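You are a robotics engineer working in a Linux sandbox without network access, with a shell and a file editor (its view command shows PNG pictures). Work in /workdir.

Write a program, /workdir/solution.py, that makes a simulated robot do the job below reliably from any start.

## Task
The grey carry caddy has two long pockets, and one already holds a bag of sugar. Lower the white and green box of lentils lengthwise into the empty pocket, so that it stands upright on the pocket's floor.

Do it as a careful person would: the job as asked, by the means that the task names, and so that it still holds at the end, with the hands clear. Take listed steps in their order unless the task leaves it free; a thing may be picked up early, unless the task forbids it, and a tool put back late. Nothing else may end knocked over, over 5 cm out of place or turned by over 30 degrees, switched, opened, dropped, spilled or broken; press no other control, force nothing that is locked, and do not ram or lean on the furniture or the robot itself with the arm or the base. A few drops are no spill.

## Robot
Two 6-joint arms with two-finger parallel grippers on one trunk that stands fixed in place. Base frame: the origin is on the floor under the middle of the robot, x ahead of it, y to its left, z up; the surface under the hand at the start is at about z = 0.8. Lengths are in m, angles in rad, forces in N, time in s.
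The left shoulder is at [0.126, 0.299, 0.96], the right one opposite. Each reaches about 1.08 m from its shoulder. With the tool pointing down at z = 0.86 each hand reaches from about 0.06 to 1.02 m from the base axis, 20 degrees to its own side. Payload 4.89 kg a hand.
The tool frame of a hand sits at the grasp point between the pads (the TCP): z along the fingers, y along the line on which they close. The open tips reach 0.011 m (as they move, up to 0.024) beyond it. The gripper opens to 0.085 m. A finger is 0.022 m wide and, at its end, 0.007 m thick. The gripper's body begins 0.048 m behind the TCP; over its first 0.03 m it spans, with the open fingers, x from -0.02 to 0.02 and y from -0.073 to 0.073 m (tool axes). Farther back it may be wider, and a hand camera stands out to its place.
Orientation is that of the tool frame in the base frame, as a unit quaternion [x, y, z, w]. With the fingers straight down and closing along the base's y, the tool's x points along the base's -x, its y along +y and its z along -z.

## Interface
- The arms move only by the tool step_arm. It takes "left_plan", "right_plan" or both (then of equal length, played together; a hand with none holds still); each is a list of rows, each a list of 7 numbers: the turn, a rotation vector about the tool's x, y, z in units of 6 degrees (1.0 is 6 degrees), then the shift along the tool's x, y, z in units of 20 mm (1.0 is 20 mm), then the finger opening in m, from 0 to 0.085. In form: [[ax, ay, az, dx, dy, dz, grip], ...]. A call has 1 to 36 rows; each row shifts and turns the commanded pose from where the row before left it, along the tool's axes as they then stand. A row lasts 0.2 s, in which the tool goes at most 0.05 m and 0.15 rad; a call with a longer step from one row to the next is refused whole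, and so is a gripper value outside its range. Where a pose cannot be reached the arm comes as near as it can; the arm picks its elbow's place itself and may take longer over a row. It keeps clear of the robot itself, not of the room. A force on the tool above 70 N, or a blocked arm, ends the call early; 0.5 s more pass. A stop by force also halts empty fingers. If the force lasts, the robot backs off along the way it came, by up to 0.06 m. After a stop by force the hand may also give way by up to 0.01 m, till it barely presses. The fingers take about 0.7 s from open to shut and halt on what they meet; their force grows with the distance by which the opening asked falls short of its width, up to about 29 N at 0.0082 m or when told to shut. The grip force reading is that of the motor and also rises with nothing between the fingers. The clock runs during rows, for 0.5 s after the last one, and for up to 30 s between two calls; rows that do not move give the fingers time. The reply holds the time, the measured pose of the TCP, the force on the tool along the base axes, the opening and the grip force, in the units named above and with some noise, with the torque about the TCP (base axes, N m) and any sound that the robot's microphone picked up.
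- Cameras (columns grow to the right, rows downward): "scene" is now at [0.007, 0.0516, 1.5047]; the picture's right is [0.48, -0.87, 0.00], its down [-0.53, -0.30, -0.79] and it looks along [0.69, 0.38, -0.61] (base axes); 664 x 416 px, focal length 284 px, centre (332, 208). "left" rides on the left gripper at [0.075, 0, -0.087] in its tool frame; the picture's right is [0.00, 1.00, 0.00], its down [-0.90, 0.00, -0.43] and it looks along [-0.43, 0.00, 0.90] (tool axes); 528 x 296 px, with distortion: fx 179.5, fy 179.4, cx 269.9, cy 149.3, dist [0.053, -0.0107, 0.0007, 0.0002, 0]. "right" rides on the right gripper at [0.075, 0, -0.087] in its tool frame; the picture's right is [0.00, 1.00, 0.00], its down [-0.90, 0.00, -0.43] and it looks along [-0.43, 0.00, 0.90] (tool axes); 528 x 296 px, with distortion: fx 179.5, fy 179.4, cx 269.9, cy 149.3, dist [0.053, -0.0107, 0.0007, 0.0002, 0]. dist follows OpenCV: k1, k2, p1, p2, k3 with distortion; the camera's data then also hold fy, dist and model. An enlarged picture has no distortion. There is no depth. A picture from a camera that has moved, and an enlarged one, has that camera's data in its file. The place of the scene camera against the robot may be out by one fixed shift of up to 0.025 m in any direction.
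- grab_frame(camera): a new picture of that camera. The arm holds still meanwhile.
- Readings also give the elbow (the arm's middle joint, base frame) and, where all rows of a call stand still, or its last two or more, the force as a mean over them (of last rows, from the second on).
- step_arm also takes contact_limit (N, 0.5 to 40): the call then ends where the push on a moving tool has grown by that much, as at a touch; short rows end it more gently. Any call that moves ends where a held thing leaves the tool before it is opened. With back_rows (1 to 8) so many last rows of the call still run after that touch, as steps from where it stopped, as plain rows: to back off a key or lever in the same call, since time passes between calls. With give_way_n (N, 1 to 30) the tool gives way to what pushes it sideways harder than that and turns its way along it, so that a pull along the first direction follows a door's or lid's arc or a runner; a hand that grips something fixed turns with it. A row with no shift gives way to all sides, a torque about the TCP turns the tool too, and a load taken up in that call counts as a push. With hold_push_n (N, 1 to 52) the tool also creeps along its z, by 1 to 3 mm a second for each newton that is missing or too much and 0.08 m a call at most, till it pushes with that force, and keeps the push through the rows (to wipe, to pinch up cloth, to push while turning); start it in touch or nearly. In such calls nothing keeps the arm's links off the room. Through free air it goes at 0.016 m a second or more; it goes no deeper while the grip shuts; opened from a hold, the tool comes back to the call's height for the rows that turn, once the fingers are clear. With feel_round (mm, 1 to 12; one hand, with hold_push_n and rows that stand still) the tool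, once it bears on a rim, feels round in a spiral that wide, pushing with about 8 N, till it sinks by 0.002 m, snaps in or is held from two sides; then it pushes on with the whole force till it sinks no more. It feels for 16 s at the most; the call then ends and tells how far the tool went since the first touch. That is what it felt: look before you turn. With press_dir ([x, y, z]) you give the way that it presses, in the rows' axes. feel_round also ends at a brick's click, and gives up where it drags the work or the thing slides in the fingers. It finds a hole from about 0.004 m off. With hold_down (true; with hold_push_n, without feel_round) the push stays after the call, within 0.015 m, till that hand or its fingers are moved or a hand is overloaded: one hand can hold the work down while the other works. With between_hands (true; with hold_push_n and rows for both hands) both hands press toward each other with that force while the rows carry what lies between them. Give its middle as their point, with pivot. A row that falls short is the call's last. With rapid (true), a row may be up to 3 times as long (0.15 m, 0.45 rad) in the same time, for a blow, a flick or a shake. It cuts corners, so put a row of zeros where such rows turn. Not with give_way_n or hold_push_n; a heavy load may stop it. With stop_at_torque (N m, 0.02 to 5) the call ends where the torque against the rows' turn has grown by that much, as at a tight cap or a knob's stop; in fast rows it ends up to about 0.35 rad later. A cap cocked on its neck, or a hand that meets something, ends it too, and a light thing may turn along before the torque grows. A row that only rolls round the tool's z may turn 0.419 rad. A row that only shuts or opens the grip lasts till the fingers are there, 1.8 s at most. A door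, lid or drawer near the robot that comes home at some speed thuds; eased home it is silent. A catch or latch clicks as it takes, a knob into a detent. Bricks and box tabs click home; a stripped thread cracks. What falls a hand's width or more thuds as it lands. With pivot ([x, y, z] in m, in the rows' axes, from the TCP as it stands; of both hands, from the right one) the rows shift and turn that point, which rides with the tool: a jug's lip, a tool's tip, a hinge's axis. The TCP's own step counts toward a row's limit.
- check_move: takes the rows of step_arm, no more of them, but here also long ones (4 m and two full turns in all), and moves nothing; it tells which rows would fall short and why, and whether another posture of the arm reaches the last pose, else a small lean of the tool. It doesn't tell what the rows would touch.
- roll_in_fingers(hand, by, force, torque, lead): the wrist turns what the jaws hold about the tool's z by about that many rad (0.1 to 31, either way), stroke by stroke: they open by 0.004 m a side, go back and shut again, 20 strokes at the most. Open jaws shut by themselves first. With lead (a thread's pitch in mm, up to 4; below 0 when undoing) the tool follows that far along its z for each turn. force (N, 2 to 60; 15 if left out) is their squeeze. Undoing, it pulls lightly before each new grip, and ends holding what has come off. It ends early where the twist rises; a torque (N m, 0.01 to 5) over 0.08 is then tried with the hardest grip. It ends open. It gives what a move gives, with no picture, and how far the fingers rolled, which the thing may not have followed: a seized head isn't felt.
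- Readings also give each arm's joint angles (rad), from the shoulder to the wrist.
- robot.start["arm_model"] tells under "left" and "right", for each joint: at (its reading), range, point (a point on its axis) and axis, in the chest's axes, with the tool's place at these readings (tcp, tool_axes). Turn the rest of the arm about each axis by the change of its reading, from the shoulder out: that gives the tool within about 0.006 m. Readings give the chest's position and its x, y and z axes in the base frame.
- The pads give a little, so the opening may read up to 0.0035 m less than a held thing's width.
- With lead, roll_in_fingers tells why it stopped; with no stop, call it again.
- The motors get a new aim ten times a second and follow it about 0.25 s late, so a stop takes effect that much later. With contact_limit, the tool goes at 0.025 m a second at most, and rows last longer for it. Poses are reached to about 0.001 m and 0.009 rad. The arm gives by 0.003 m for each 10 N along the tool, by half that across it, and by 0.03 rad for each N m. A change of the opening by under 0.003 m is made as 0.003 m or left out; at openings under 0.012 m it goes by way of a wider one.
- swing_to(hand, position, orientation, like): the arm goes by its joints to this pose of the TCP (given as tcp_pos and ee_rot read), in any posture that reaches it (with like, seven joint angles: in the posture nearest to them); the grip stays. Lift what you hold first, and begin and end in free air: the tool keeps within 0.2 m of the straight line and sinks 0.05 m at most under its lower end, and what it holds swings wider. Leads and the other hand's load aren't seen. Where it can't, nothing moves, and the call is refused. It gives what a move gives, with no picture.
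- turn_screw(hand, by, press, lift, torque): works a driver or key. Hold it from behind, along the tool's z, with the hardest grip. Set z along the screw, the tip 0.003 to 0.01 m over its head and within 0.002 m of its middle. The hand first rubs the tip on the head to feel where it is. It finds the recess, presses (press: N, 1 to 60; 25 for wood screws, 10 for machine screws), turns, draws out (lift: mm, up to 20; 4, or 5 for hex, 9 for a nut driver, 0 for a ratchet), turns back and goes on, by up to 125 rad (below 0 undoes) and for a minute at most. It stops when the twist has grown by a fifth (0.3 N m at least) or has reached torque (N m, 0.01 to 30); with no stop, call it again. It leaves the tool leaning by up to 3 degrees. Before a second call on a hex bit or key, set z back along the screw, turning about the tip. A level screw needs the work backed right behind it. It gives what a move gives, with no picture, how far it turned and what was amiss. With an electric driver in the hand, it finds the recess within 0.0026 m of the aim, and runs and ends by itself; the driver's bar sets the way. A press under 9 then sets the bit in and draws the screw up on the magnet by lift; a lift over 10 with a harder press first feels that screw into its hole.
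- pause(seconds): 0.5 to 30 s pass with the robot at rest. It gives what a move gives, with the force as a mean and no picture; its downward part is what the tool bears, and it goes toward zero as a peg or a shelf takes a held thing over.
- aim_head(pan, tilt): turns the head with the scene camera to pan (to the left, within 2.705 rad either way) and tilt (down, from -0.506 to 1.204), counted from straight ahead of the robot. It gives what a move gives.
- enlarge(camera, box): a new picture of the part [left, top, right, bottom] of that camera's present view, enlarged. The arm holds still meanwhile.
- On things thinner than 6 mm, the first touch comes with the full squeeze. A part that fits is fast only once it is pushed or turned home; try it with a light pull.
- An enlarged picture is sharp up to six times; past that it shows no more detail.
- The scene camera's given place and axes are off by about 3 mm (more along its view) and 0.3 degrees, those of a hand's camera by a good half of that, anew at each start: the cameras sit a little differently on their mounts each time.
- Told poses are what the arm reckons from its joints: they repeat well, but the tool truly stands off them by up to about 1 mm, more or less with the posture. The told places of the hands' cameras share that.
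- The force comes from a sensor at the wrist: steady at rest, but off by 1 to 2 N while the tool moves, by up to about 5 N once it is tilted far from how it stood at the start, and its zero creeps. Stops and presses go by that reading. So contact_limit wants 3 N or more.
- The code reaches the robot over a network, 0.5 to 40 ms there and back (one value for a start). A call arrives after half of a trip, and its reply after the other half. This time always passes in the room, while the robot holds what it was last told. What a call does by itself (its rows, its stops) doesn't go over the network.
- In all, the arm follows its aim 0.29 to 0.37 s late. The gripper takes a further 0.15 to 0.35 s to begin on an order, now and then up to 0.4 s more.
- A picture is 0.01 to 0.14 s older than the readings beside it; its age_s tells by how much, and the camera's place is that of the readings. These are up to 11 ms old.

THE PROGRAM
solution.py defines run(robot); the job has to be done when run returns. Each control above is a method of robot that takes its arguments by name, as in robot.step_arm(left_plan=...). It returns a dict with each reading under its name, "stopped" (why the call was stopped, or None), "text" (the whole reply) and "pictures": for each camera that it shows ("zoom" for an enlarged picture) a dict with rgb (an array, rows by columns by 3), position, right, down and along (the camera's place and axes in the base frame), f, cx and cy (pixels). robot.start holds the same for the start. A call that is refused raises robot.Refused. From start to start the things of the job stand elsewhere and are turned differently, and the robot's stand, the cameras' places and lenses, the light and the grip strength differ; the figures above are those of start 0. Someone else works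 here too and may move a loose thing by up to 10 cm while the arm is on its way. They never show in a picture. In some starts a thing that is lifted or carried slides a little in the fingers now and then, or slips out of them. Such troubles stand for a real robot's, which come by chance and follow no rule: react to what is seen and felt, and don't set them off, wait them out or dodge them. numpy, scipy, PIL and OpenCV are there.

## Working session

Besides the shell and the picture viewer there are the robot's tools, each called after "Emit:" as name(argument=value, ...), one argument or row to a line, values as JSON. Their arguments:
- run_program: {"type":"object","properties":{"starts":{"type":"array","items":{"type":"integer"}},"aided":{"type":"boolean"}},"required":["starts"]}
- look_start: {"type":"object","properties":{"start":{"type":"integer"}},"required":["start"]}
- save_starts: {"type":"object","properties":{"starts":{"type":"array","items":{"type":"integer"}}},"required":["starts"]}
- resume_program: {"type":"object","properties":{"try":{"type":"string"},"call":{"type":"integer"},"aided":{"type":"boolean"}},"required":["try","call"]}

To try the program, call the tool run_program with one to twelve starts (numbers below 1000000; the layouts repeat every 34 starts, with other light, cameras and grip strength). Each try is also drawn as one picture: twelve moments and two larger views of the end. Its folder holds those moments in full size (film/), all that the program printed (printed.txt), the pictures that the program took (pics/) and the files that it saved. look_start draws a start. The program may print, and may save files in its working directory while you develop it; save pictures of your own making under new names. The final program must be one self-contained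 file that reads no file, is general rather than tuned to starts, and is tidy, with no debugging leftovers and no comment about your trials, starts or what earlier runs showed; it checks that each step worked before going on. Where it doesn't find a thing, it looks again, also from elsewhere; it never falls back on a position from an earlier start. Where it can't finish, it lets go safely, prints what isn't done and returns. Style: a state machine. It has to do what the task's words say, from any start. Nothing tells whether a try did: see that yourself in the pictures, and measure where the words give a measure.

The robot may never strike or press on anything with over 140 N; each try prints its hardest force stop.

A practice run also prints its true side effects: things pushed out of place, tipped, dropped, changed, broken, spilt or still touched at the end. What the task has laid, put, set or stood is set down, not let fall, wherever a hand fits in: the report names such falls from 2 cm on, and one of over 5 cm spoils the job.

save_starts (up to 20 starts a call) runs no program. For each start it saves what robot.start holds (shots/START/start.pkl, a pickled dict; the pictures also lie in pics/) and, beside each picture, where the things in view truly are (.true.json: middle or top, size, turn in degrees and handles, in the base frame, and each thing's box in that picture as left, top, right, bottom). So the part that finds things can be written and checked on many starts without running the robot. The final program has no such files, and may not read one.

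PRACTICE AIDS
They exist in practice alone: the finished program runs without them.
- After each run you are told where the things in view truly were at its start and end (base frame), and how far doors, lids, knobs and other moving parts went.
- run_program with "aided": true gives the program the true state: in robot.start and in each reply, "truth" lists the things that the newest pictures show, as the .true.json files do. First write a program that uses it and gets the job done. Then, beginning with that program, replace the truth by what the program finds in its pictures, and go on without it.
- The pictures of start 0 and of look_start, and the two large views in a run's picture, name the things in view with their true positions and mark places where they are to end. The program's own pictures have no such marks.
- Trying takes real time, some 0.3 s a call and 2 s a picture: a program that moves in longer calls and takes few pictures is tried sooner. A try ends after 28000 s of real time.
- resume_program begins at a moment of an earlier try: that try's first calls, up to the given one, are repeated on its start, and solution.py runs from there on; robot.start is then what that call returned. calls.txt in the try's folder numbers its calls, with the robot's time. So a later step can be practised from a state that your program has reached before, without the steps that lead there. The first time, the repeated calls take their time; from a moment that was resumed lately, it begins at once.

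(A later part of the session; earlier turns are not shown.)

View /workdir/pics/ov0.png

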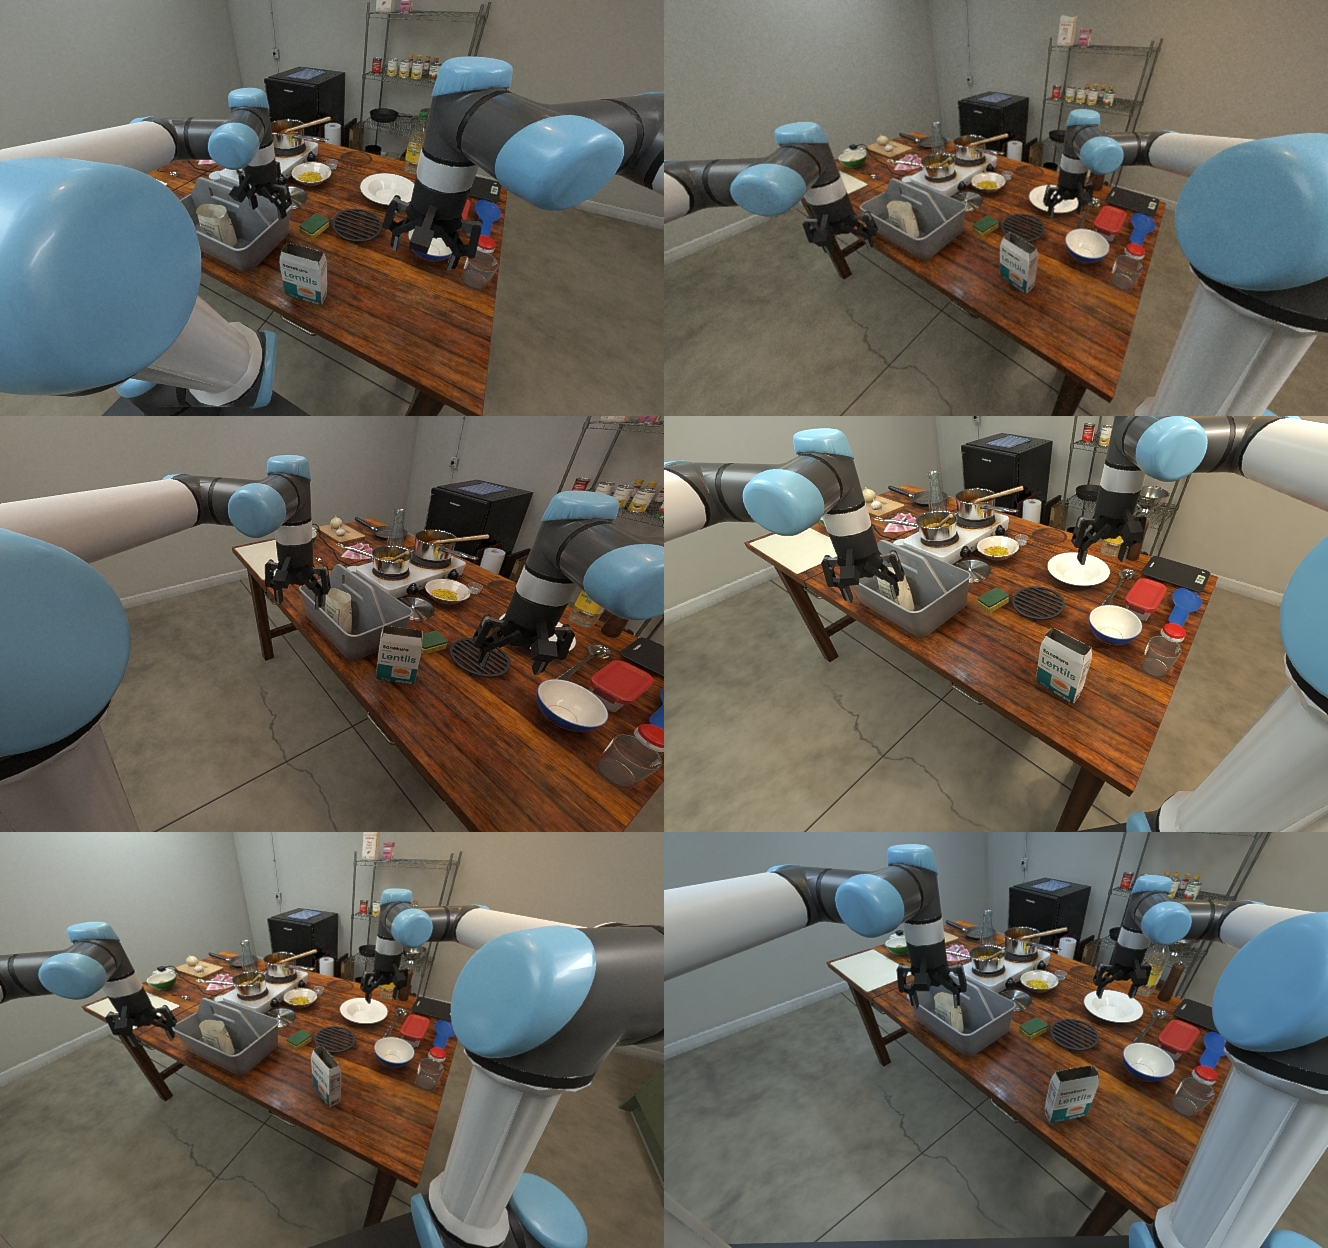

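View /workdir/pics/ov3.png

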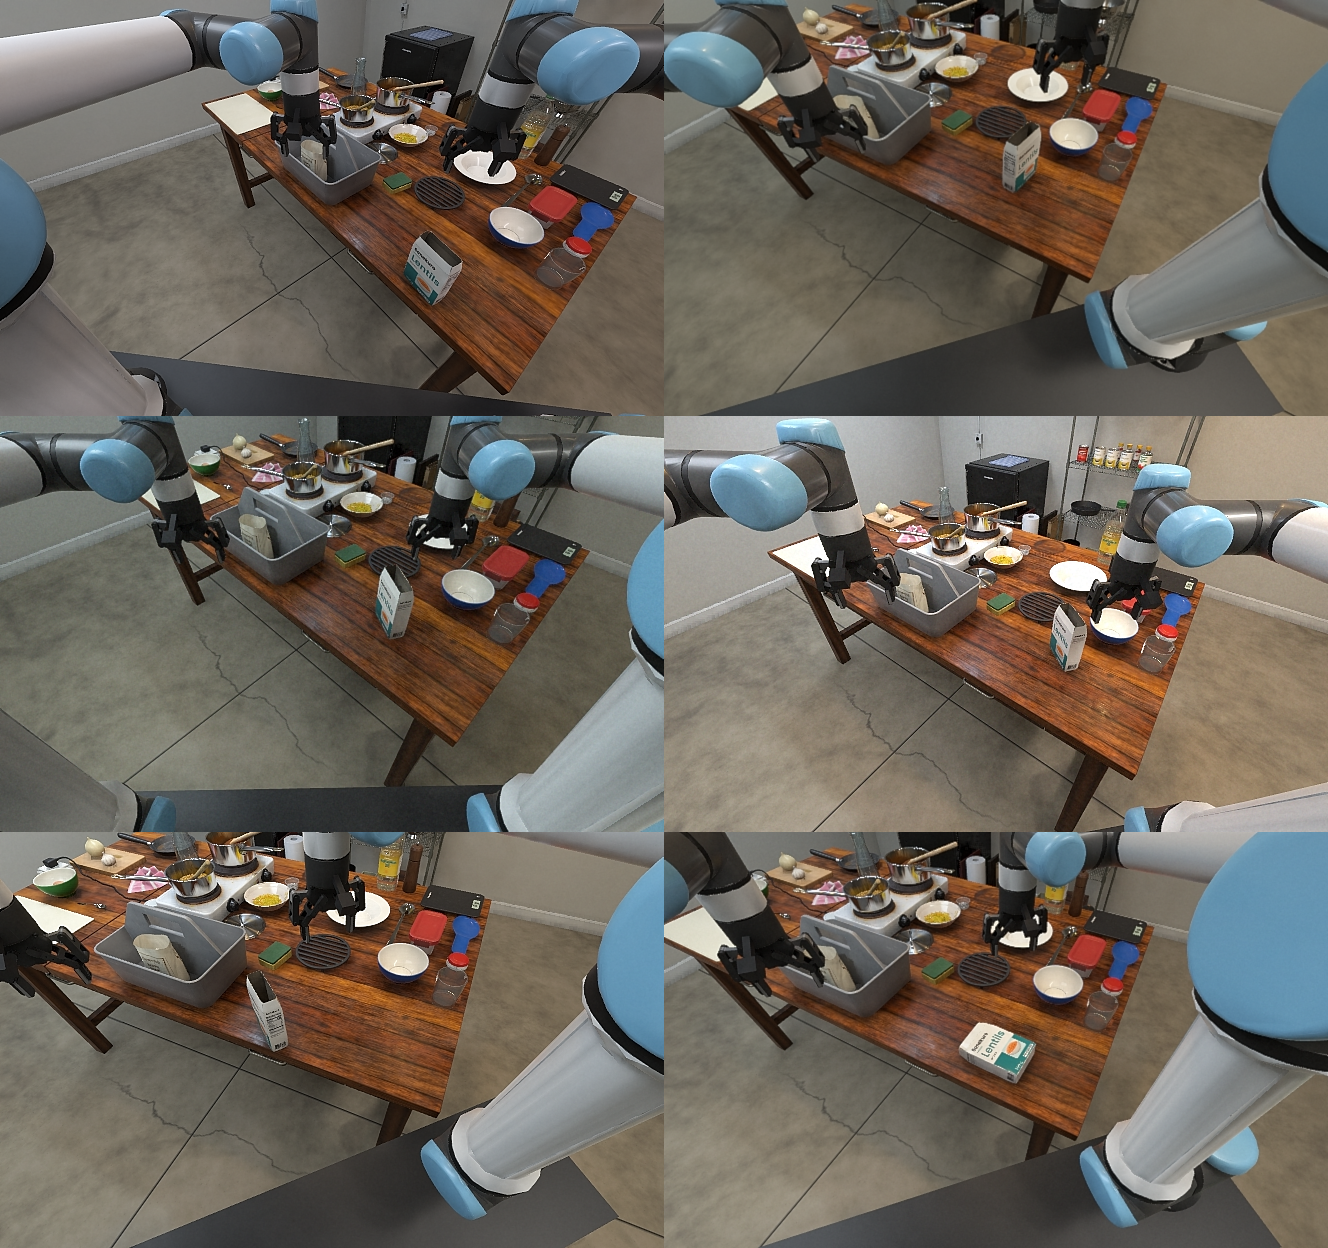

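Emit:
look_start(
  start=23,
)

```text
clock: 0.0
left_tcp_pos: [0.5229, 0.2016, 1.0839]
left_ee_rot: [0.0, 1.0, 0.0, 0.0]
left_force: [0.0, 0.0, 0.0]
left_wrist_torque: [0.0, 0.0, 0.0]
left_opening: 0.0851
left_finger_force: 0.1
left_joint angles: [0.176, 0.014, 0.0, 1.709, 1.723, 1.571, 0.176]
left_elbow: [0.0649, 0.412, 1.385]
right_tcp_pos: [0.5628, -0.2589, 1.045]
right_ee_rot: [0.0, 1.0, 0.0, 0.0]
right_force: [0.0, 0.0, 0.0]
right_wrist_torque: [0.0, 0.0, 0.0]
right_opening: 0.0851
right_finger_force: 0.0
right_joint angles: [0.054, 0.072, 0.0, 1.749, 1.82, 1.571, 0.054]
right_elbow: [0.09, -0.411, 1.3841]
chest position: [0.0001, 0.0, 0.9598]
chest axes: [[1.0, 0.0, 0.0], [0.0, 1.0, 0.0], [0.0, 0.0, 1.0]]
head pan, tilt: [-0.302, 0.897]
pictures: runs/003_start23/pics/000_scene.png, runs/003_start23/pics/000_right.png, runs/003_start23/pics/000_left.png
```

```bash
cd /workdir; grep -h -o '{"name": "caddy"[^}]*}' shots/*/pics/*.true.json; grep -h -o '"name": "[^"]*"' shots/*/pics/*.true.json | sort | uniq -c;  grep -h -o '{"name": "lentils box"[^}]*}' shots/23/pics/*.true.json
```

```text
{"name": "caddy", "top": [0.918, 0.143, 0.804], "size": [0.316, 0.099], "yaw": -135.0}
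{"name": "caddy", "top": [0.918, 0.143, 0.804], "size": [0.316, 0.099], "yaw": -135.0}
{"name": "caddy", "top": [0.918, 0.143, 0.804], "size": [0.316, 0.099], "yaw": -135.0}
{"name": "caddy", "top": [0.954, 0.107, 0.804], "size": [0.316, 0.099], "yaw": -135.0}
{"name": "caddy", "top": [0.954, 0.107, 0.804], "size": [0.316, 0.099], "yaw": -135.0}
{"name": "caddy", "top": [0.954, 0.107, 0.804], "size": [0.316, 0.099], "yaw": -135.0}
     69 "name": "bag of sugar"
      6 "name": "caddy"
     63 "name": "carry caddy"
     69 "name": "cereal bowl"
     42 "name": "cutlery drawer"
     33 "name": "food box"
     45 "name": "kitchen timer dial"
     45 "name": "kitchen timer"
     72 "name": "lentils box"
     39 "name": "lid"
     12 "name": "pasta bowl"
      6 "name": "serving spoon"
     51 "name": "sponge"
      3 "name": "spoon rest"
      3 "name": "steel pan lid"
     66 "name": "trivet"
     72 "name": "tumbler"
{"name": "lentils box", "centre": [0.444, -0.182, 0.824], "size": [0.115, 0.048, 0.17], "yaw": -46.0, "tilt": 90, "foot_top_z": [0.8, 0.848], "box": [-6, -5, 112, 118]}
{"name": "lentils box", "centre": [0.444, -0.182, 0.824], "size": [0.115, 0.048, 0.17], "yaw": -46.0, "tilt": 90, "foot_top_z": [0.8, 0.848], "box": [253, -2, 396, 100]}
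{"name": "lentils box", "centre": [0.444, -0.182, 0.824], "size": [0.115, 0.048, 0.17], "yaw": -46.0, "tilt": 90, "foot_top_z": [0.8, 0.848], "box": [295, 190, 372, 252]}
```

```bash
cd /workdir; python3 -c "
import cv2,numpy as np
a=cv2.imread('runs/003_start23/pics/000_scene.png');b=cv2.imread('shots/23/pics/000_right.png');c=cv2.imread('shots/23/pics/000_left.png')
o=np.zeros((832,1328+528,3),np.uint8);o[:,:1328]=cv2.resize(a,None,fx=2,fy=2);o[:296,1328:]=b;o[296:592,1328:]=c
cv2.imwrite('pics/a.png',o)"
```

```text
(no output)
```

View /workdir/pics/a.png

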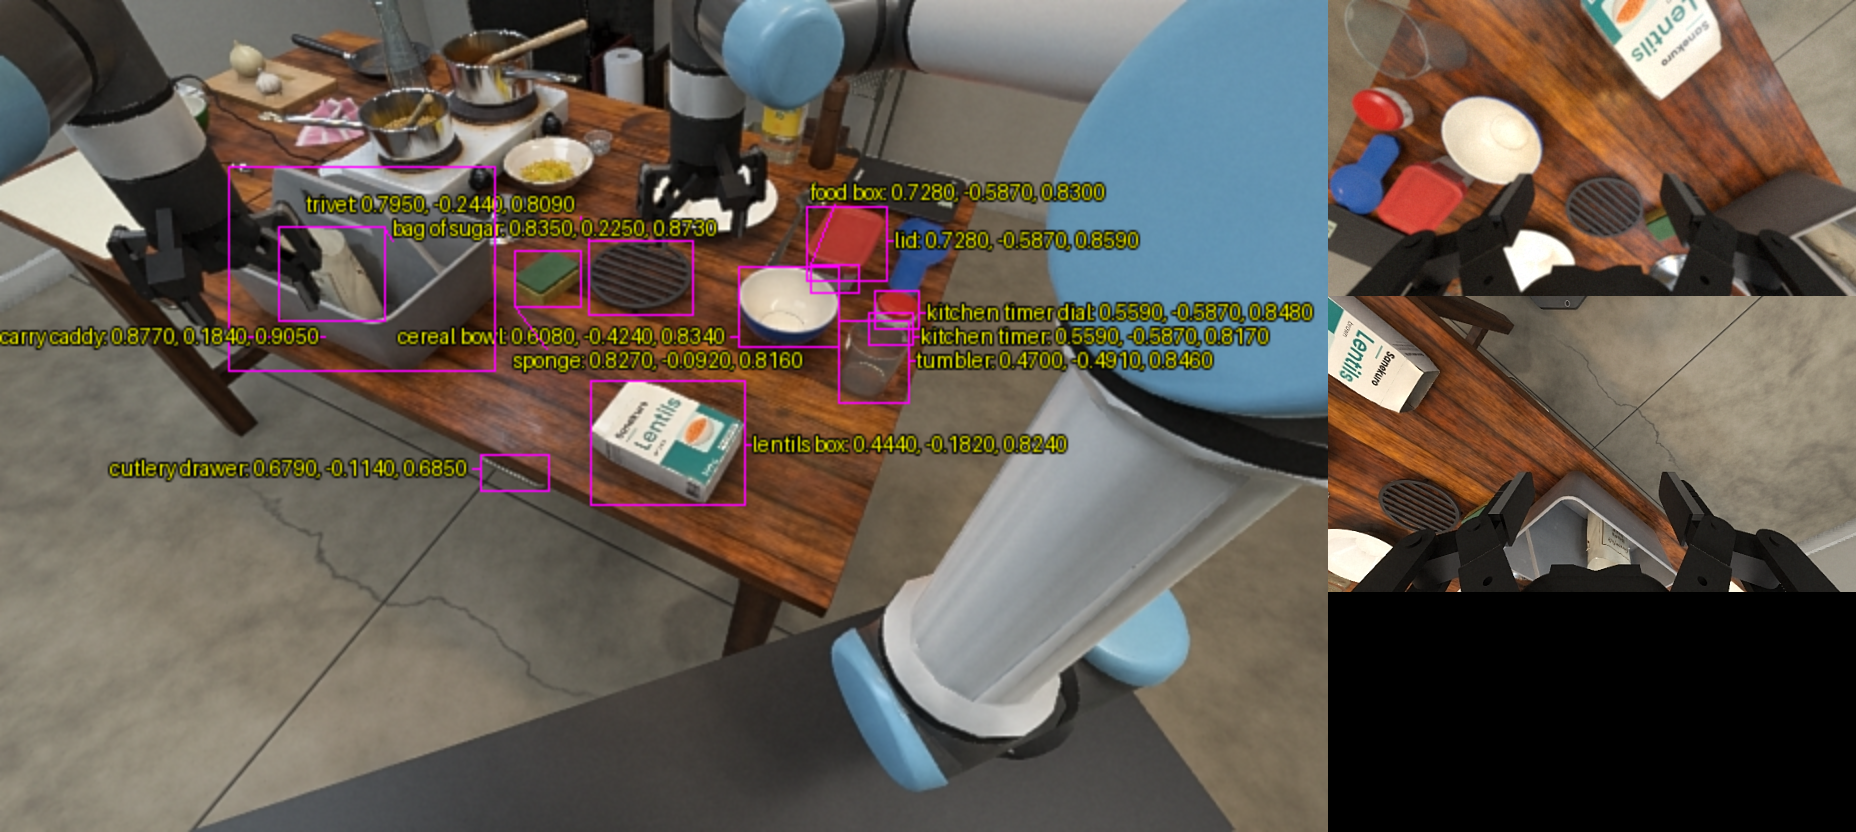

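Emit:
save_starts(
  starts=[24,25,26,27,28,29,30,31,32,33,34,35,57,91,125,68,49,83],
)

```text
shots/24: start.pkl, pics/000_scene.true.json, pics/000_right.true.json, pics/000_left.true.json
shots/25: start.pkl, pics/000_scene.true.json, pics/000_right.true.json, pics/000_left.true.json
shots/26: start.pkl, pics/000_scene.true.json, pics/000_right.true.json, pics/000_left.true.json
shots/27: start.pkl, pics/000_scene.true.json, pics/000_right.true.json, pics/000_left.true.json
shots/28: start.pkl, pics/000_scene.true.json, pics/000_right.true.json, pics/000_left.true.json
shots/29: start.pkl, pics/000_scene.true.json, pics/000_right.true.json, pics/000_left.true.json
shots/30: start.pkl, pics/000_scene.true.json, pics/000_right.true.json, pics/000_left.true.json
shots/31: start.pkl, pics/000_scene.true.json, pics/000_right.true.json, pics/000_left.true.json
shots/32: start.pkl, pics/000_scene.true.json, pics/000_right.true.json, pics/000_left.true.json
shots/33: start.pkl, pics/000_scene.true.json, pics/000_right.true.json, pics/000_left.true.json
shots/34: start.pkl, pics/000_scene.true.json, pics/000_right.true.json, pics/000_left.true.json
shots/35: start.pkl, pics/000_scene.true.json, pics/000_right.true.json, pics/000_left.true.json
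shots/57: start.pkl, pics/000_scene.true.json, pics/000_right.true.json, pics/000_left.true.json
shots/91: start.pkl, pics/000_scene.true.json, pics/000_right.true.json, pics/000_left.true.json
shots/125: start.pkl, pics/000_scene.true.json, pics/000_right.true.json, pics/000_left.true.json
shots/68: start.pkl, pics/000_scene.true.json, pics/000_right.true.json, pics/000_left.true.json
shots/49: start.pkl, pics/000_scene.true.json, pics/000_right.true.json, pics/000_left.true.json
shots/83: start.pkl, pics/000_scene.true.json, pics/000_right.true.json, pics/000_left.true.json
```

```bash
cd /workdir; cat > ov.py <<'E'
import pickle, json, numpy as np, cv2
for s in [24, 25, 26, 27, 28, 29, 30, 31, 32, 33, 34, 35, 57, 91, 125, 68, 49, 83]:
    d=pickle.load(open(f'shots/{s}/start.pkl','rb'))
    th={}
    for c in ['scene','left','right']:
        for t in json.load(open(f'shots/{s}/pics/000_{c}.true.json'))['things']: th[t['name']]=t
    print(s,'L',d['left_tcp_pos'],'R',d['right_tcp_pos'],d['head pan, tilt'], d['pictures']['scene']['f'], d['pictures']['left']['f'],end=' ')
    for n in ['lentils box','bag of sugar','carry caddy']:
        t=th.get(n)
        print(t and (t['centre'],t['yaw'],t['tilt']),end=' ')
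    print()
E
python3 ov.py
```

```text
24 L [0.61, 0.2098, 1.1156] R [0.5415, -0.2631, 1.0973] [0.237, 0.846] 325.8 179.5 ([0.668, -0.085, 0.885], -158.0, 0) ([0.906, 0.155, 0.873], -135.0, 0) ([0.948, 0.113, 0.905], -135.0, 0) 
25 L [0.462, 0.5397, 1.0722] R [0.4719, 0.0497, 1.1305] [0.22, 0.876] 278.1 179.5 ([0.525, 0.03, 0.885], -133.0, 0) ([0.431, 0.7, 0.873], -90.0, 0) ([0.49, 0.7, 0.905], -90.0, 0) 
26 L [0.5357, 0.1651, 1.1086] R [0.6044, -0.2959, 1.1003] [-0.049, 0.897] 333.2 179.5 ([0.552, -0.196, 0.885], 165.0, 0) ([0.906, 0.225, 0.873], -135.0, 0) None 
27 L [0.696, 0.3591, 1.0541] R [0.6861, -0.3344, 1.0286] [0.194, 0.681] 255.0 179.5 ([0.555, -0.134, 0.885], -111.0, 0) ([0.835, 0.225, 0.873], -135.0, 0) ([0.877, 0.184, 0.905], -135.0, 0) 
28 L [0.3751, 0.5063, 1.0644] R [0.3836, 0.0611, 1.1188] [0.799, 0.871] 295.4 179.5 ([0.378, 0.363, 0.885], 156.0, 0) ([0.432, 0.7, 0.873], -90.0, 0) ([0.49, 0.7, 0.905], -90.0, 0) 
29 L [0.6038, 0.318, 1.1] R [0.5329, -0.1731, 1.082] [0.197, 0.524] 272.9 179.5 ([0.682, -0.102, 0.885], -133.0, 0) ([0.906, 0.225, 0.873], -135.0, 0) ([0.948, 0.184, 0.905], -135.0, 0) 
30 L [0.3805, 0.5228, 1.1219] R [0.4655, 0.0877, 1.0641] [0.869, 0.925] 279.5 179.5 ([0.444, 0.396, 0.885], 158.0, 0) ([0.431, 0.7, 0.873], -90.0, 0) ([0.49, 0.7, 0.905], -90.0, 0) 
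31 L [0.5336, 0.171, 1.1056] R [0.5133, -0.2251, 1.1284] [-0.052, 0.86] 294.3 179.5 ([0.453, -0.211, 0.885], 43.0, 0) ([0.835, 0.225, 0.873], -135.0, 0) ([0.877, 0.184, 0.905], -135.0, 0) 
32 L [0.5799, 0.1866, 1.0723] R [0.4793, -0.2893, 1.1274] [-0.25, 0.927] 260.4 179.5 ([0.446, -0.224, 0.885], -128.0, 0) ([0.835, 0.225, 0.873], -135.0, 0) ([0.877, 0.184, 0.905], -135.0, 0) 
33 L [0.6283, 0.3064, 1.0669] R [0.6684, -0.2985, 1.053] [-0.37, 0.918] 273.3 179.5 ([0.547, -0.05, 0.885], 15.0, 0) ([0.871, 0.19, 0.873], -135.0, 0) ([0.912, 0.149, 0.905], -135.0, 0) 
34 L [0.3597, 0.4299, 1.1057] R [0.5584, 0.0481, 1.0563] [0.485, 0.841] 293.0 179.5 ([0.404, 0.346, 0.885], 99.0, 0) ([0.431, 0.7, 0.873], -90.0, 0) ([0.49, 0.7, 0.905], -90.0, 0) 
35 L [0.5311, 0.1797, 1.1192] R [0.6806, -0.3257, 1.0693] [0.178, 0.627] 256.9 179.5 ([0.578, -0.189, 0.885], 36.0, 0) ([0.871, 0.19, 0.873], -135.0, 0) None 
57 L [0.6133, 0.2364, 1.0944] R [0.6004, -0.3873, 1.1025] [-0.169, 0.925] 323.7 179.5 ([0.444, -0.182, 0.824], -46.0, 90) ([0.835, 0.225, 0.873], -135.0, 0) ([0.877, 0.184, 0.905], -135.0, 0) 
91 L [0.574, 0.1787, 1.1096] R [0.5199, -0.2875, 1.0395] [-0.075, 0.901] 293.9 179.5 ([0.444, -0.182, 0.824], -46.0, 90) ([0.835, 0.225, 0.873], -135.0, 0) ([0.877, 0.184, 0.905], -135.0, 0) 
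125 L [0.6457, 0.2486, 1.0302] R [0.5494, -0.3679, 1.1307] [-0.229, 0.897] 333.0 179.5 ([0.444, -0.182, 0.824], -46.0, 90) ([0.835, 0.225, 0.873], -135.0, 0) ([0.877, 0.184, 0.905], -135.0, 0) 
68 L [0.3885, 0.4639, 1.1144] R [0.4718, 0.0464, 1.1247] [0.953, 0.876] 277.9 179.5 ([0.404, 0.346, 0.885], 99.0, 0) ([0.432, 0.7, 0.873], -90.0, 0) ([0.49, 0.7, 0.905], -90.0, 0) 
49 L [0.4125, 0.4258, 1.08] R [0.5583, 0.0512, 1.0735] [0.23, 0.853] 248.1 179.5 ([0.394, 0.117, 0.885], 136.0, 0) ([0.432, 0.7, 0.873], -90.0, 0) ([0.49, 0.7, 0.905], -90.0, 0) 
83 L [0.3913, 0.5146, 1.1072] R [0.4666, 0.0851, 1.0613] [0.288, 0.796] 303.9 179.5 ([0.394, 0.117, 0.885], 136.0, 0) ([0.432, 0.7, 0.873], -90.0, 0) ([0.49, 0.7, 0.905], -90.0, 0) 
```

```bash
mkdir -p /workdir/dev && cd /workdir && cat > dev/base.py <<'E'
import numpy as np, cv2, pickle, time
from scipy.spatial.transform import Rotation as Rot

UP = np.array([0., 0., 1.])
def unit(v): return np.asarray(v, float) / np.linalg.norm(v)
def heading(a): return np.array([np.cos(a), np.sin(a), 0.])
def tool_axes(yaw, tilt):
    """fingers lean by tilt toward heading yaw; camera on the trailing side"""
    h = heading(yaw)
    z = np.sin(tilt) * h - np.cos(tilt) * UP
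    y = np.cross(UP, h)
    return np.column_stack([np.cross(y, z), y, z])

class Bot:
    def __init__(s, robot):
        s.robot = robot; s.r = dict(robot.start); s.grip = {'left': .085, 'right': .085}; s.log = []
    def take(s, r):
        s.r.update(r); return r
    def pose(s, h):
        return np.array(s.r[h + '_tcp_pos']), Rot.from_quat(s.r[h + '_ee_rot']).as_matrix()
    def rows(s, p0, R0, p, R, g, step=.04, turn=.12):
        rv = Rot.from_matrix(R0.T @ R).as_rotvec()
        n = max(1, int(np.ceil(max(np.linalg.norm(p - p0) / step, np.linalg.norm(rv) / turn))))
        out = []; Rk = R0
        for k in range(n):
            out.append([*(rv / n / np.radians(6)), *(Rk.T @ (p - p0) / n / .02), g])
            Rk = Rk @ Rot.from_rotvec(rv / n).as_matrix()
        return [[float(v) for v in r] for r in out]
    def move(s, h, p, R=None, step=.04, turn=.12, **kw):
        p0, R0 = s.pose(h)
        R = R0 if R is None else R
        rows = s.rows(p0, R0, np.array(p, float), R, s.grip[h], step, turn)
        for i in range(0, len(rows), 36):
            r = s.take(s.robot.step_arm(**{h + '_plan': rows[i:i + 36]}, **kw))
            if r['stopped']: break
        p1, R1 = s.pose(h)
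        print('move', h, np.round(p, 3), 'err', np.round(p1 - p, 4), round(Rot.from_matrix(R1.T @ R).magnitude(), 3), 'F', s.r[h + '_force'], 'T', s.r[h + '_wrist_torque'], r['stopped'], list(r.get('pictures', {})), 't', r['clock'])
        return r
    def jaws(s, h, g):
        s.grip[h] = g
        r = s.take(s.robot.step_arm(**{h + '_plan': [[0, 0, 0, 0, 0, 0, g]] * 3}))
        print('jaws', h, r[h + '_opening'], r[h + '_finger_force'], r[h + '_force'], r['stopped'])
    def shot(s, cam, box=None, tag=''):
        t = time.time()
        r = s.take(s.robot.grab_frame(camera=cam) if box is None else s.robot.enlarge(camera=cam, box=box))
        pic = r['pictures'][cam if box is None else 'zoom']
        s.log.append(dict(cam=cam, box=box, tag=tag, pic=dict(pic), truth=r.get('truth'), read={k: v for k, v in s.r.items() if k not in ('pictures', 'truth', 'arm_model')}))
        print('shot', len(s.log) - 1, cam, box, pic['rgb'].shape, round(time.time() - t, 2), r.get('clock'))
        return pic
    def save(s, name='log.pkl'):
        pickle.dump(s.log, open(name, 'wb'))

def project(pic, P):
    d = np.asarray(P, float) - pic['position']
    z = d @ pic['along']; x = d @ pic['right'] / z; y = d @ pic['down'] / z
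    if 'dist' in pic:
        k1, k2, p1, p2, k3 = pic['dist']; r2 = x * x + y * y
        k = 1 + r2 * (k1 + r2 * (k2 + r2 * k3))
        x, y = x * k + 2 * p1 * x * y + p2 * (r2 + 2 * x * x), y * k + p1 * (r2 + 2 * y * y) + 2 * p2 * x * y
    return np.stack([pic['cx'] + pic['f'] * x, pic['cy'] + pic.get('fy', pic['f']) * y], -1)
E
cat > dev/ex1.py <<'E'
def run(robot):
    b = Bot(robot)
    print(type(robot.start['truth']), str(robot.start['truth'])[:300])
    C = np.array([0.49, 0.7, 0.9]); B = np.array([0.394, 0.117, 0.885])
    b.move('left', [0.42, 0.53, 1.25])
    b.move('left', [0.52, 0.7, 1.22], tool_axes(0, np.radians(-15)))
    b.shot('left'); b.shot('left', [132, 20, 396, 168])
    b.move('left', [0.50, 0.45, 1.12], tool_axes(np.radians(90), np.radians(25)))
    b.shot('left'); b.shot('left', [132, 20, 396, 168])
    b.move('left', [0.30, 0.70, 1.12], tool_axes(np.radians(0), np.radians(25)))
    b.shot('left'); b.shot('left', [132, 20, 396, 168])
    b.move('right', [0.44, 0.117, 1.12], tool_axes(0, np.radians(-10)))
    b.shot('right'); b.shot('right', [132, 20, 396, 168])
    b.move('right', [0.30, 0.0, 1.02], tool_axes(np.radians(46), np.radians(35)))
    b.shot('right'); b.shot('right', [132, 20, 396, 168])
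    b.move('right', [0.30, 0.0, 1.15])
    b.move('right', [0.49, 0.025, 1.10], tool_axes(np.radians(100), np.radians(20)))
    b.move('right', [0.49, 0.025, 1.02], tool_axes(np.radians(136), np.radians(35)))
    b.shot('right'); b.shot('right', [132, 20, 396, 168])
    b.move('right', [0.49, 0.025, 1.15], tool_axes(np.radians(60), 0))
    b.move('right', [0.45, -0.4, 1.15], tool_axes(0, 0))
    b.move('left', [0.25, 0.95, 1.15], tool_axes(1.0, 0))
    r = b.take(robot.aim_head(pan=0.6, tilt=0.75)); print(r['text'], list(r['pictures']))
    p = b.shot('scene')
    for P, w in ((B, 60), (C, 100)):
        u, v = project(p, P)
        b.shot('scene', [int(u - w), int(v - w * .7), int(u + w), int(v + w * .7)])
    print({k: v for k, v in b.log[-1]['pic'].items() if k != 'rgb'})
    print(robot.check_move(left_plan=[[0,0,0,-40,0,0,0.085]]))
    b.save()
E
cat dev/base.py dev/ex1.py > solution.py
```

```text
(no output)
```

Emit:
run_program(
  starts=[15],
  aided=true,
)

```text
start 15: the program ran to its end; ended at 30 s after 29 calls; force stops 0; side effects: none; picture: runs/005_start15/film.png
truly, at the start (base frame, m): lentils box middle [0.394, 0.117, 0.885], turned 136.0 degrees; tumbler middle [0.68, -0.065, 0.846], turned -90.0 degrees; bag of sugar middle [0.432, 0.7, 0.873], turned -90.0 degrees; cereal bowl middle [0.73, 0.08, 0.834], turned -90.0 degrees; carry caddy middle [0.49, 0.7, 0.905], turned -90.0 degrees; kitchen timer dial middle [0.81, -0.07, 0.848], turned to 0.0 degrees (shut 0.0, open 355.0); kitchen timer middle [0.81, -0.07, 0.817], turned -90.0 degrees; sponge middle [0.65, 0.47, 0.816]; lid middle [0.93, 0.05, 0.859], turned 0.0 degrees
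truly, at the end (base frame, m): lentils box middle [0.394, 0.117, 0.885], turned 136.0 degrees; bag of sugar middle [0.432, 0.7, 0.873], turned -90.0 degrees; carry caddy middle [0.49, 0.7, 0.905], turned -90.0 degrees
truly, parts that move: kitchen timer dial turns from 0 (shut) to 355 (open) degrees: 0 at the start, 0 to 0 on the way, 0 at the end; cutlery drawer slides from 0 (shut) to 330 (open) mm: 0 at the start, 0 to 0 on the way, 0 at the end
1.1] T [0.05, 0.33, 0.1] None [] t 20.3
shot 10 right None (296, 528, 3) 0.68 None
shot 11 right [132, 20, 396, 168] (296, 528, 3) 0.5 None
move right [0.49  0.025 1.15 ] err [0.0001 0.0005 0.0003] 0.004 F [0.4, 0.1, -0.8] T [-0.01, 0.07, -0.01] None [] t 23.6
move right [ 0.45 -0.4   1.15] err [-0.0004  0.0002  0.0006] 0.003 F [0.3, 0.7, -0.5] T [-0.12, 0.05, -0.02] None [] t 26.4
move left [0.25 0.95 1.15] err [ 0.0002 -0.0005 -0.0011] 0.008 F [0.2, -0.6, -0.4] T [0.07, 0.02, 0.0] None [] t 29.1
clock: 30.3
left_tcp_pos: [0.2504, 0.9497, 1.1489]
left_ee_rot: [-0.479, 0.878, -0.003, 0.0]
left_force: [-0.1, -0.4, -0.4]
left_wrist_torque: [0.05, -0.03, 0.01]
left_opening: 0.0852
left_finger_force: 0.2
left_joint angles: [-1.468, 0.133, 0.0, 1.412, 1.539, 1.567, -0.468]
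left_elbow: [0.0731, 0.4749, 1.3808]
right_tcp_pos: [0.4501, -0.4002, 1.1507]
right_ee_rot: [0.001, 1.0, -0.002, 0.0]
right_force: [0.2, 0.6, -0.9]
right_wrist_torque: [-0.07, 0.03, -0.01]
right_opening: 0.0852
right_finger_force: 0.0
right_joint angles: [-0.297, -0.297, 0.0, 1.799, 1.504, 1.574, -0.295]
right_elbow: [-0.057, -0.3771, 1.3661]
chest position: [0.0001, -0.0001, 0.96]
chest axes: [[1.0, 0.0, 0.0], [0.0, 1.0, 0.0], [0.0, 0.0, 1.0]]
head pan, tilt: [0.599, 0.75] []
shot 12 scene None (416, 664, 3) 0.95 None
shot 13 scene [341, 245, 461, 329] (416, 664, 3) 0.7 None
shot 14 scene [161, 113, 361, 253] (416, 664, 3) 0.72 None
{'position': array([-0.0025,  0.0571,  1.4949]), 'right': array([ 0.5641, -0.8257,  0.    ]), 'down': array([-0.5627, -0.3844, -0.7319]), 'along': array([ 0.6043,  0.4128, -0.6815]), 'f': 804.5, 'cx': 543.0, 'cy': 282.3, 'age_s': 0.101}
{'stopped': None, 'text': 'left hand would fall short: row 1 (row 1: joint 3 at its end (1 is at the shoulder); short by 0.552 m and 0.0 rad; no clear posture reaches the last pose from here)', 'left hand would fall short': 'row 1 (row 1: joint 3 at its end (1 is at the shoulder); short by 0.552 m and 0.0 rad; no clear posture reaches the last pose from here)', 'truth': [{'name': 'lentils box', 'centre': [0.394, 0.117, 0.885], 'size': [0.115, 0.048, 0.17], 'yaw': 136.0, 'tilt': 0, 'foot_top_z': [0.8, 0.97]}, {'name': 'bag of sugar', 'centre': [0.432, 0.7, 0.873], 'size': [0.091, 0.064, 0.138], 'yaw': -90.0, 'tilt': 0, 'foot_top_z': [0.804, 0.942]}, {'name': 'carry caddy', 'centre': [0.49, 0.7, 0.905], 'size': [0.36, 0.26, 0.21], 'yaw': -90.0, 'tilt': 0, 'foot_top_z': [0.8, 1.01], 'handles': [[0.49, 0.7, 0.998]]}], 'pictures': {}}
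```

```bash
cd /workdir; ls runs/005_start15 runs/005_start15/pics | head -30; head -30 runs/005_start15/printed.txt | cut -c1-200; python3 -c "
import pickle,cv2,numpy as np,glob
L=pickle.load(open(glob.glob('runs/005_start15/**/log.pkl',recursive=True)[0],'rb'))
ims=[l['pic']['rgb'][:,:,::-1] for l in L]
cv2.imwrite('pics/a.png',np.vstack([np.hstack([ims[i] for i in r]) for r in [(0,2,4),(1,3,5),(6,8,10),(7,9,11)]]))
cv2.imwrite('pics/b.png',np.hstack(ims[13:15]))
"
```

```text
runs/005_start15:
calls.txt
film
film.png
log.pkl
pics
printed.txt
solution.py

runs/005_start15/pics:
000_left.json
000_left.png
000_right.json
000_right.png
000_scene.json
000_scene.png
003_left.json
003_left.png
004_zoom.json
004_zoom.png
007_left.json
007_left.png
008_zoom.json
008_zoom.png
010_left.json
010_left.png
011_zoom.json
011_zoom.png
014_right.json
014_right.png
<class 'list'> [{'name': 'lentils box', 'centre': [0.394, 0.117, 0.885], 'size': [0.115, 0.048, 0.17], 'yaw': 136.0, 'tilt': 0, 'foot_top_z': [0.8, 0.97]}, {'name': 'tumbler', 'centre': [0.68, -0.065,
move left [0.42 0.53 1.25] err [-0.0006  0.0001  0.0001] 0.003 F [0.0, -0.2, -0.6] T [0.01, -0.01, -0.04] None [] t 1.5
move left [0.52 0.7  1.22] err [ 0.0002 -0.0007  0.0006] 0.001 F [0.4, -1.2, -0.2] T [0.11, 0.04, -0.05] None [] t 3.1
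shot 0 left None (296, 528, 3) 0.9 None
shot 1 left [132, 20, 396, 168] (296, 528, 3) 0.47 None
move left [0.5  0.45 1.12] err [ 0.0002 -0.0001  0.    ] 0.004 F [0.5, 0.2, -0.6] T [0.01, 0.07, -0.01] None [] t 6.8
shot 2 left None (296, 528, 3) 1.28 None
shot 3 left [132, 20, 396, 168] (296, 528, 3) 0.44 None
move left [0.3  0.7  1.12] err [0.     0.0009 0.0003] 0.004 F [0.2, 0.6, -0.8] T [-0.08, -0.05, -0.03] None [] t 10.2
shot 4 left None (296, 528, 3) 0.89 None
shot 5 left [132, 20, 396, 168] (296, 528, 3) 0.56 None
move right [0.44  0.117 1.12 ] err [-0.0003  0.0006 -0.0006] 0.004 F [0.5, 0.0, -0.9] T [-0.01, 0.09, 0.0] None [] t 11.9
shot 6 right None (296, 528, 3) 0.99 None
shot 7 right [132, 20, 396, 168] (296, 528, 3) 0.43 None
move right [0.3  0.   1.02] err [-0.0001 -0.0003  0.0011] 0.003 F [1.3, 2.0, -0.2] T [-0.18, 0.22, -0.09] None [] t 14.6
shot 8 right None (296, 528, 3) 0.71 None
shot 9 right [132, 20, 396, 168] (296, 528, 3) 0.54 None
move right [0.3  0.   1.15] err [ 0.0007 -0.0003 -0.0006] 0.005 F [1.4, 2.2, -0.1] T [-0.21, 0.22, -0.11] None [] t 16.1
move right [0.49  0.025 1.1  ] err [-0.0001  0.0012 -0.0002] 0.008 F [1.4, 1.1, -0.7] T [-0.1, 0.23, 0.06] None [] t 18.5
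move right [0.49  0.025 1.02 ] err [ 0.0004  0.     -0.0002] 0.007 F [1.8, 0.1, -1.1] T [0.05, 0.33, 0.1] None [] t 20.3
shot 10 right None (296, 528, 3) 0.68 None
shot 11 right [132, 20, 396, 168] (296, 528, 3) 0.5 None
move right [0.49  0.025 1.15 ] err [0.0001 0.0005 0.0003] 0.004 F [0.4, 0.1, -0.8] T [-0.01, 0.07, -0.01] None [] t 23.6
move right [ 0.45 -0.4   1.15] err [-0.0004  0.0002  0.0006] 0.003 F [0.3, 0.7, -0.5] T [-0.12, 0.05, -0.02] None [] t 26.4
move left [0.25 0.95 1.15] err [ 0.0002 -0.0005 -0.0011] 0.008 F [0.2, -0.6, -0.4] T [0.07, 0.02, 0.0] None [] t 29.1
clock: 30.3
left_tcp_pos: [0.2504, 0.9497, 1.1489]
left_ee_rot: [-0.479, 0.878, -0.003, 0.0]
left_force: [-0.1, -0.4, -0.4]
left_wrist_torque: [0.05, -0.03, 0.01]
```

View /workdir/pics/a.png

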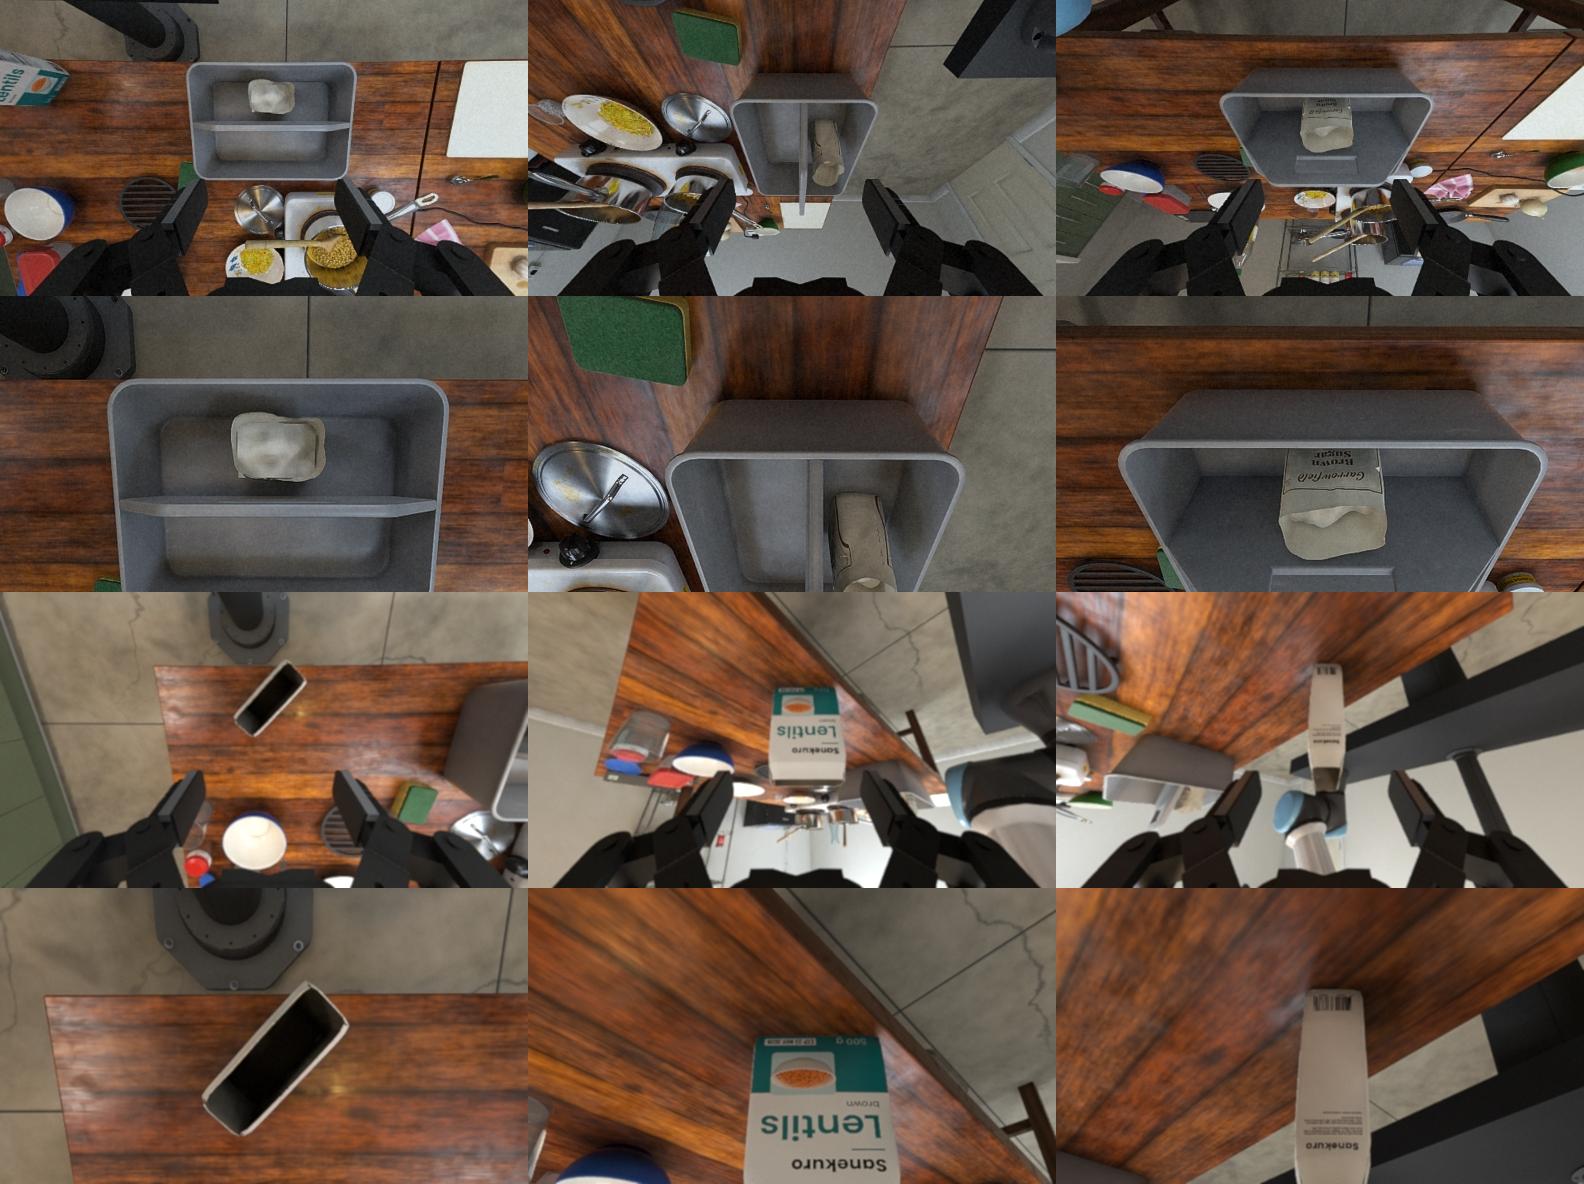

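View /workdir/pics/b.png

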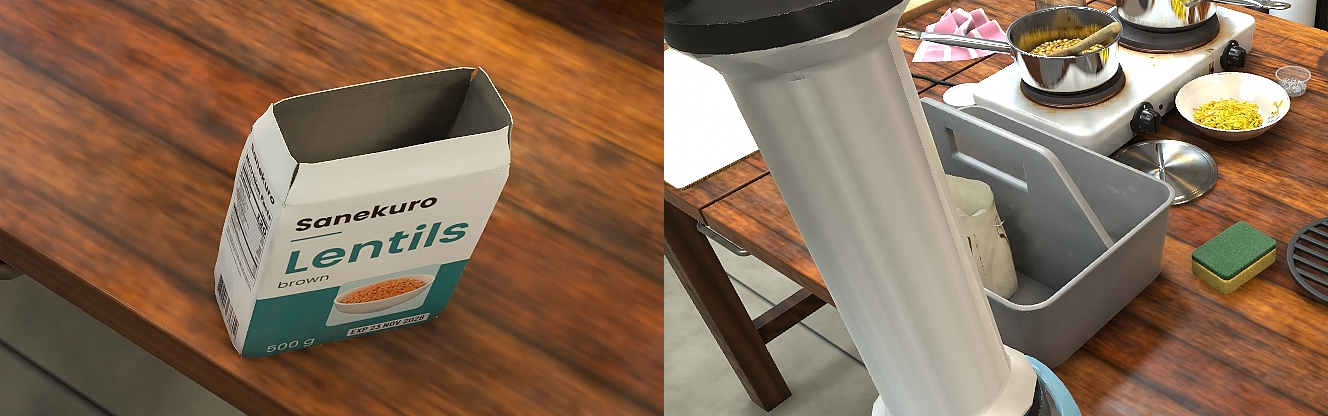

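```bash
cd /workdir; cat > dev/tri.py <<'E'
import sys; sys.path.insert(0,'dev')
from base import *
L=pickle.load(open('runs/005_start15/log.pkl','rb'))
def rr(a,b,r,z,n=6):
    P=[]
    for k,(sx,sy) in enumerate([(1,1),(-1,1),(-1,-1),(1,-1)]):
        for t in np.linspace(0,np.pi/2,n)+k*np.pi/2: P.append([sx*(a-r)+r*np.cos(t),sy*(b-r)+r*np.sin(t),z])
    return np.array(P+P[:1])
def dense(P): return np.concatenate([np.linspace(a,b,8) for a,b in zip(P[:-1],P[1:])])
def draw(l,curves,c,yaw,S=2):
    im=cv2.resize(np.clip(255*(l['pic']['rgb'][:,:,::-1]/255.)**.8,0,255).astype(np.uint8),None,fx=S,fy=S,interpolation=cv2.INTER_CUBIC)
    R=Rot.from_euler('z',yaw,degrees=True).as_matrix()
    for P in curves:
        uv=project(l['pic'],dense(np.array(P))@R.T+c)*S-.5
        for p in uv: cv2.circle(im,tuple(np.round(p*4).astype(int)),4,(0,255,0),-1,cv2.LINE_AA,2)
    return im
if __name__=='__main__':
    H=.13
    cad=[rr(.18,.13,.03,H),rr(.162,.112,.02,0),[[-.17,0,.10],[-.10,0,.21],[.10,0,.21],[.17,0,.10]]]
    ims=[draw(L[i],cad,[.49,.7,.8],-90) for i in (1,3,5)]
    ims.append(cv2.resize(draw(L[14],cad,[.49,.7,.8],-90),(1056,662))[30:622])
    cv2.imwrite('pics/a.png',cv2.resize(np.vstack([np.hstack(ims[:2]),np.hstack(ims[2:])]),None,fx=.8,fy=.8,interpolation=cv2.INTER_AREA))
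E
python3 dev/tri.py
```

```text
(no output)
```

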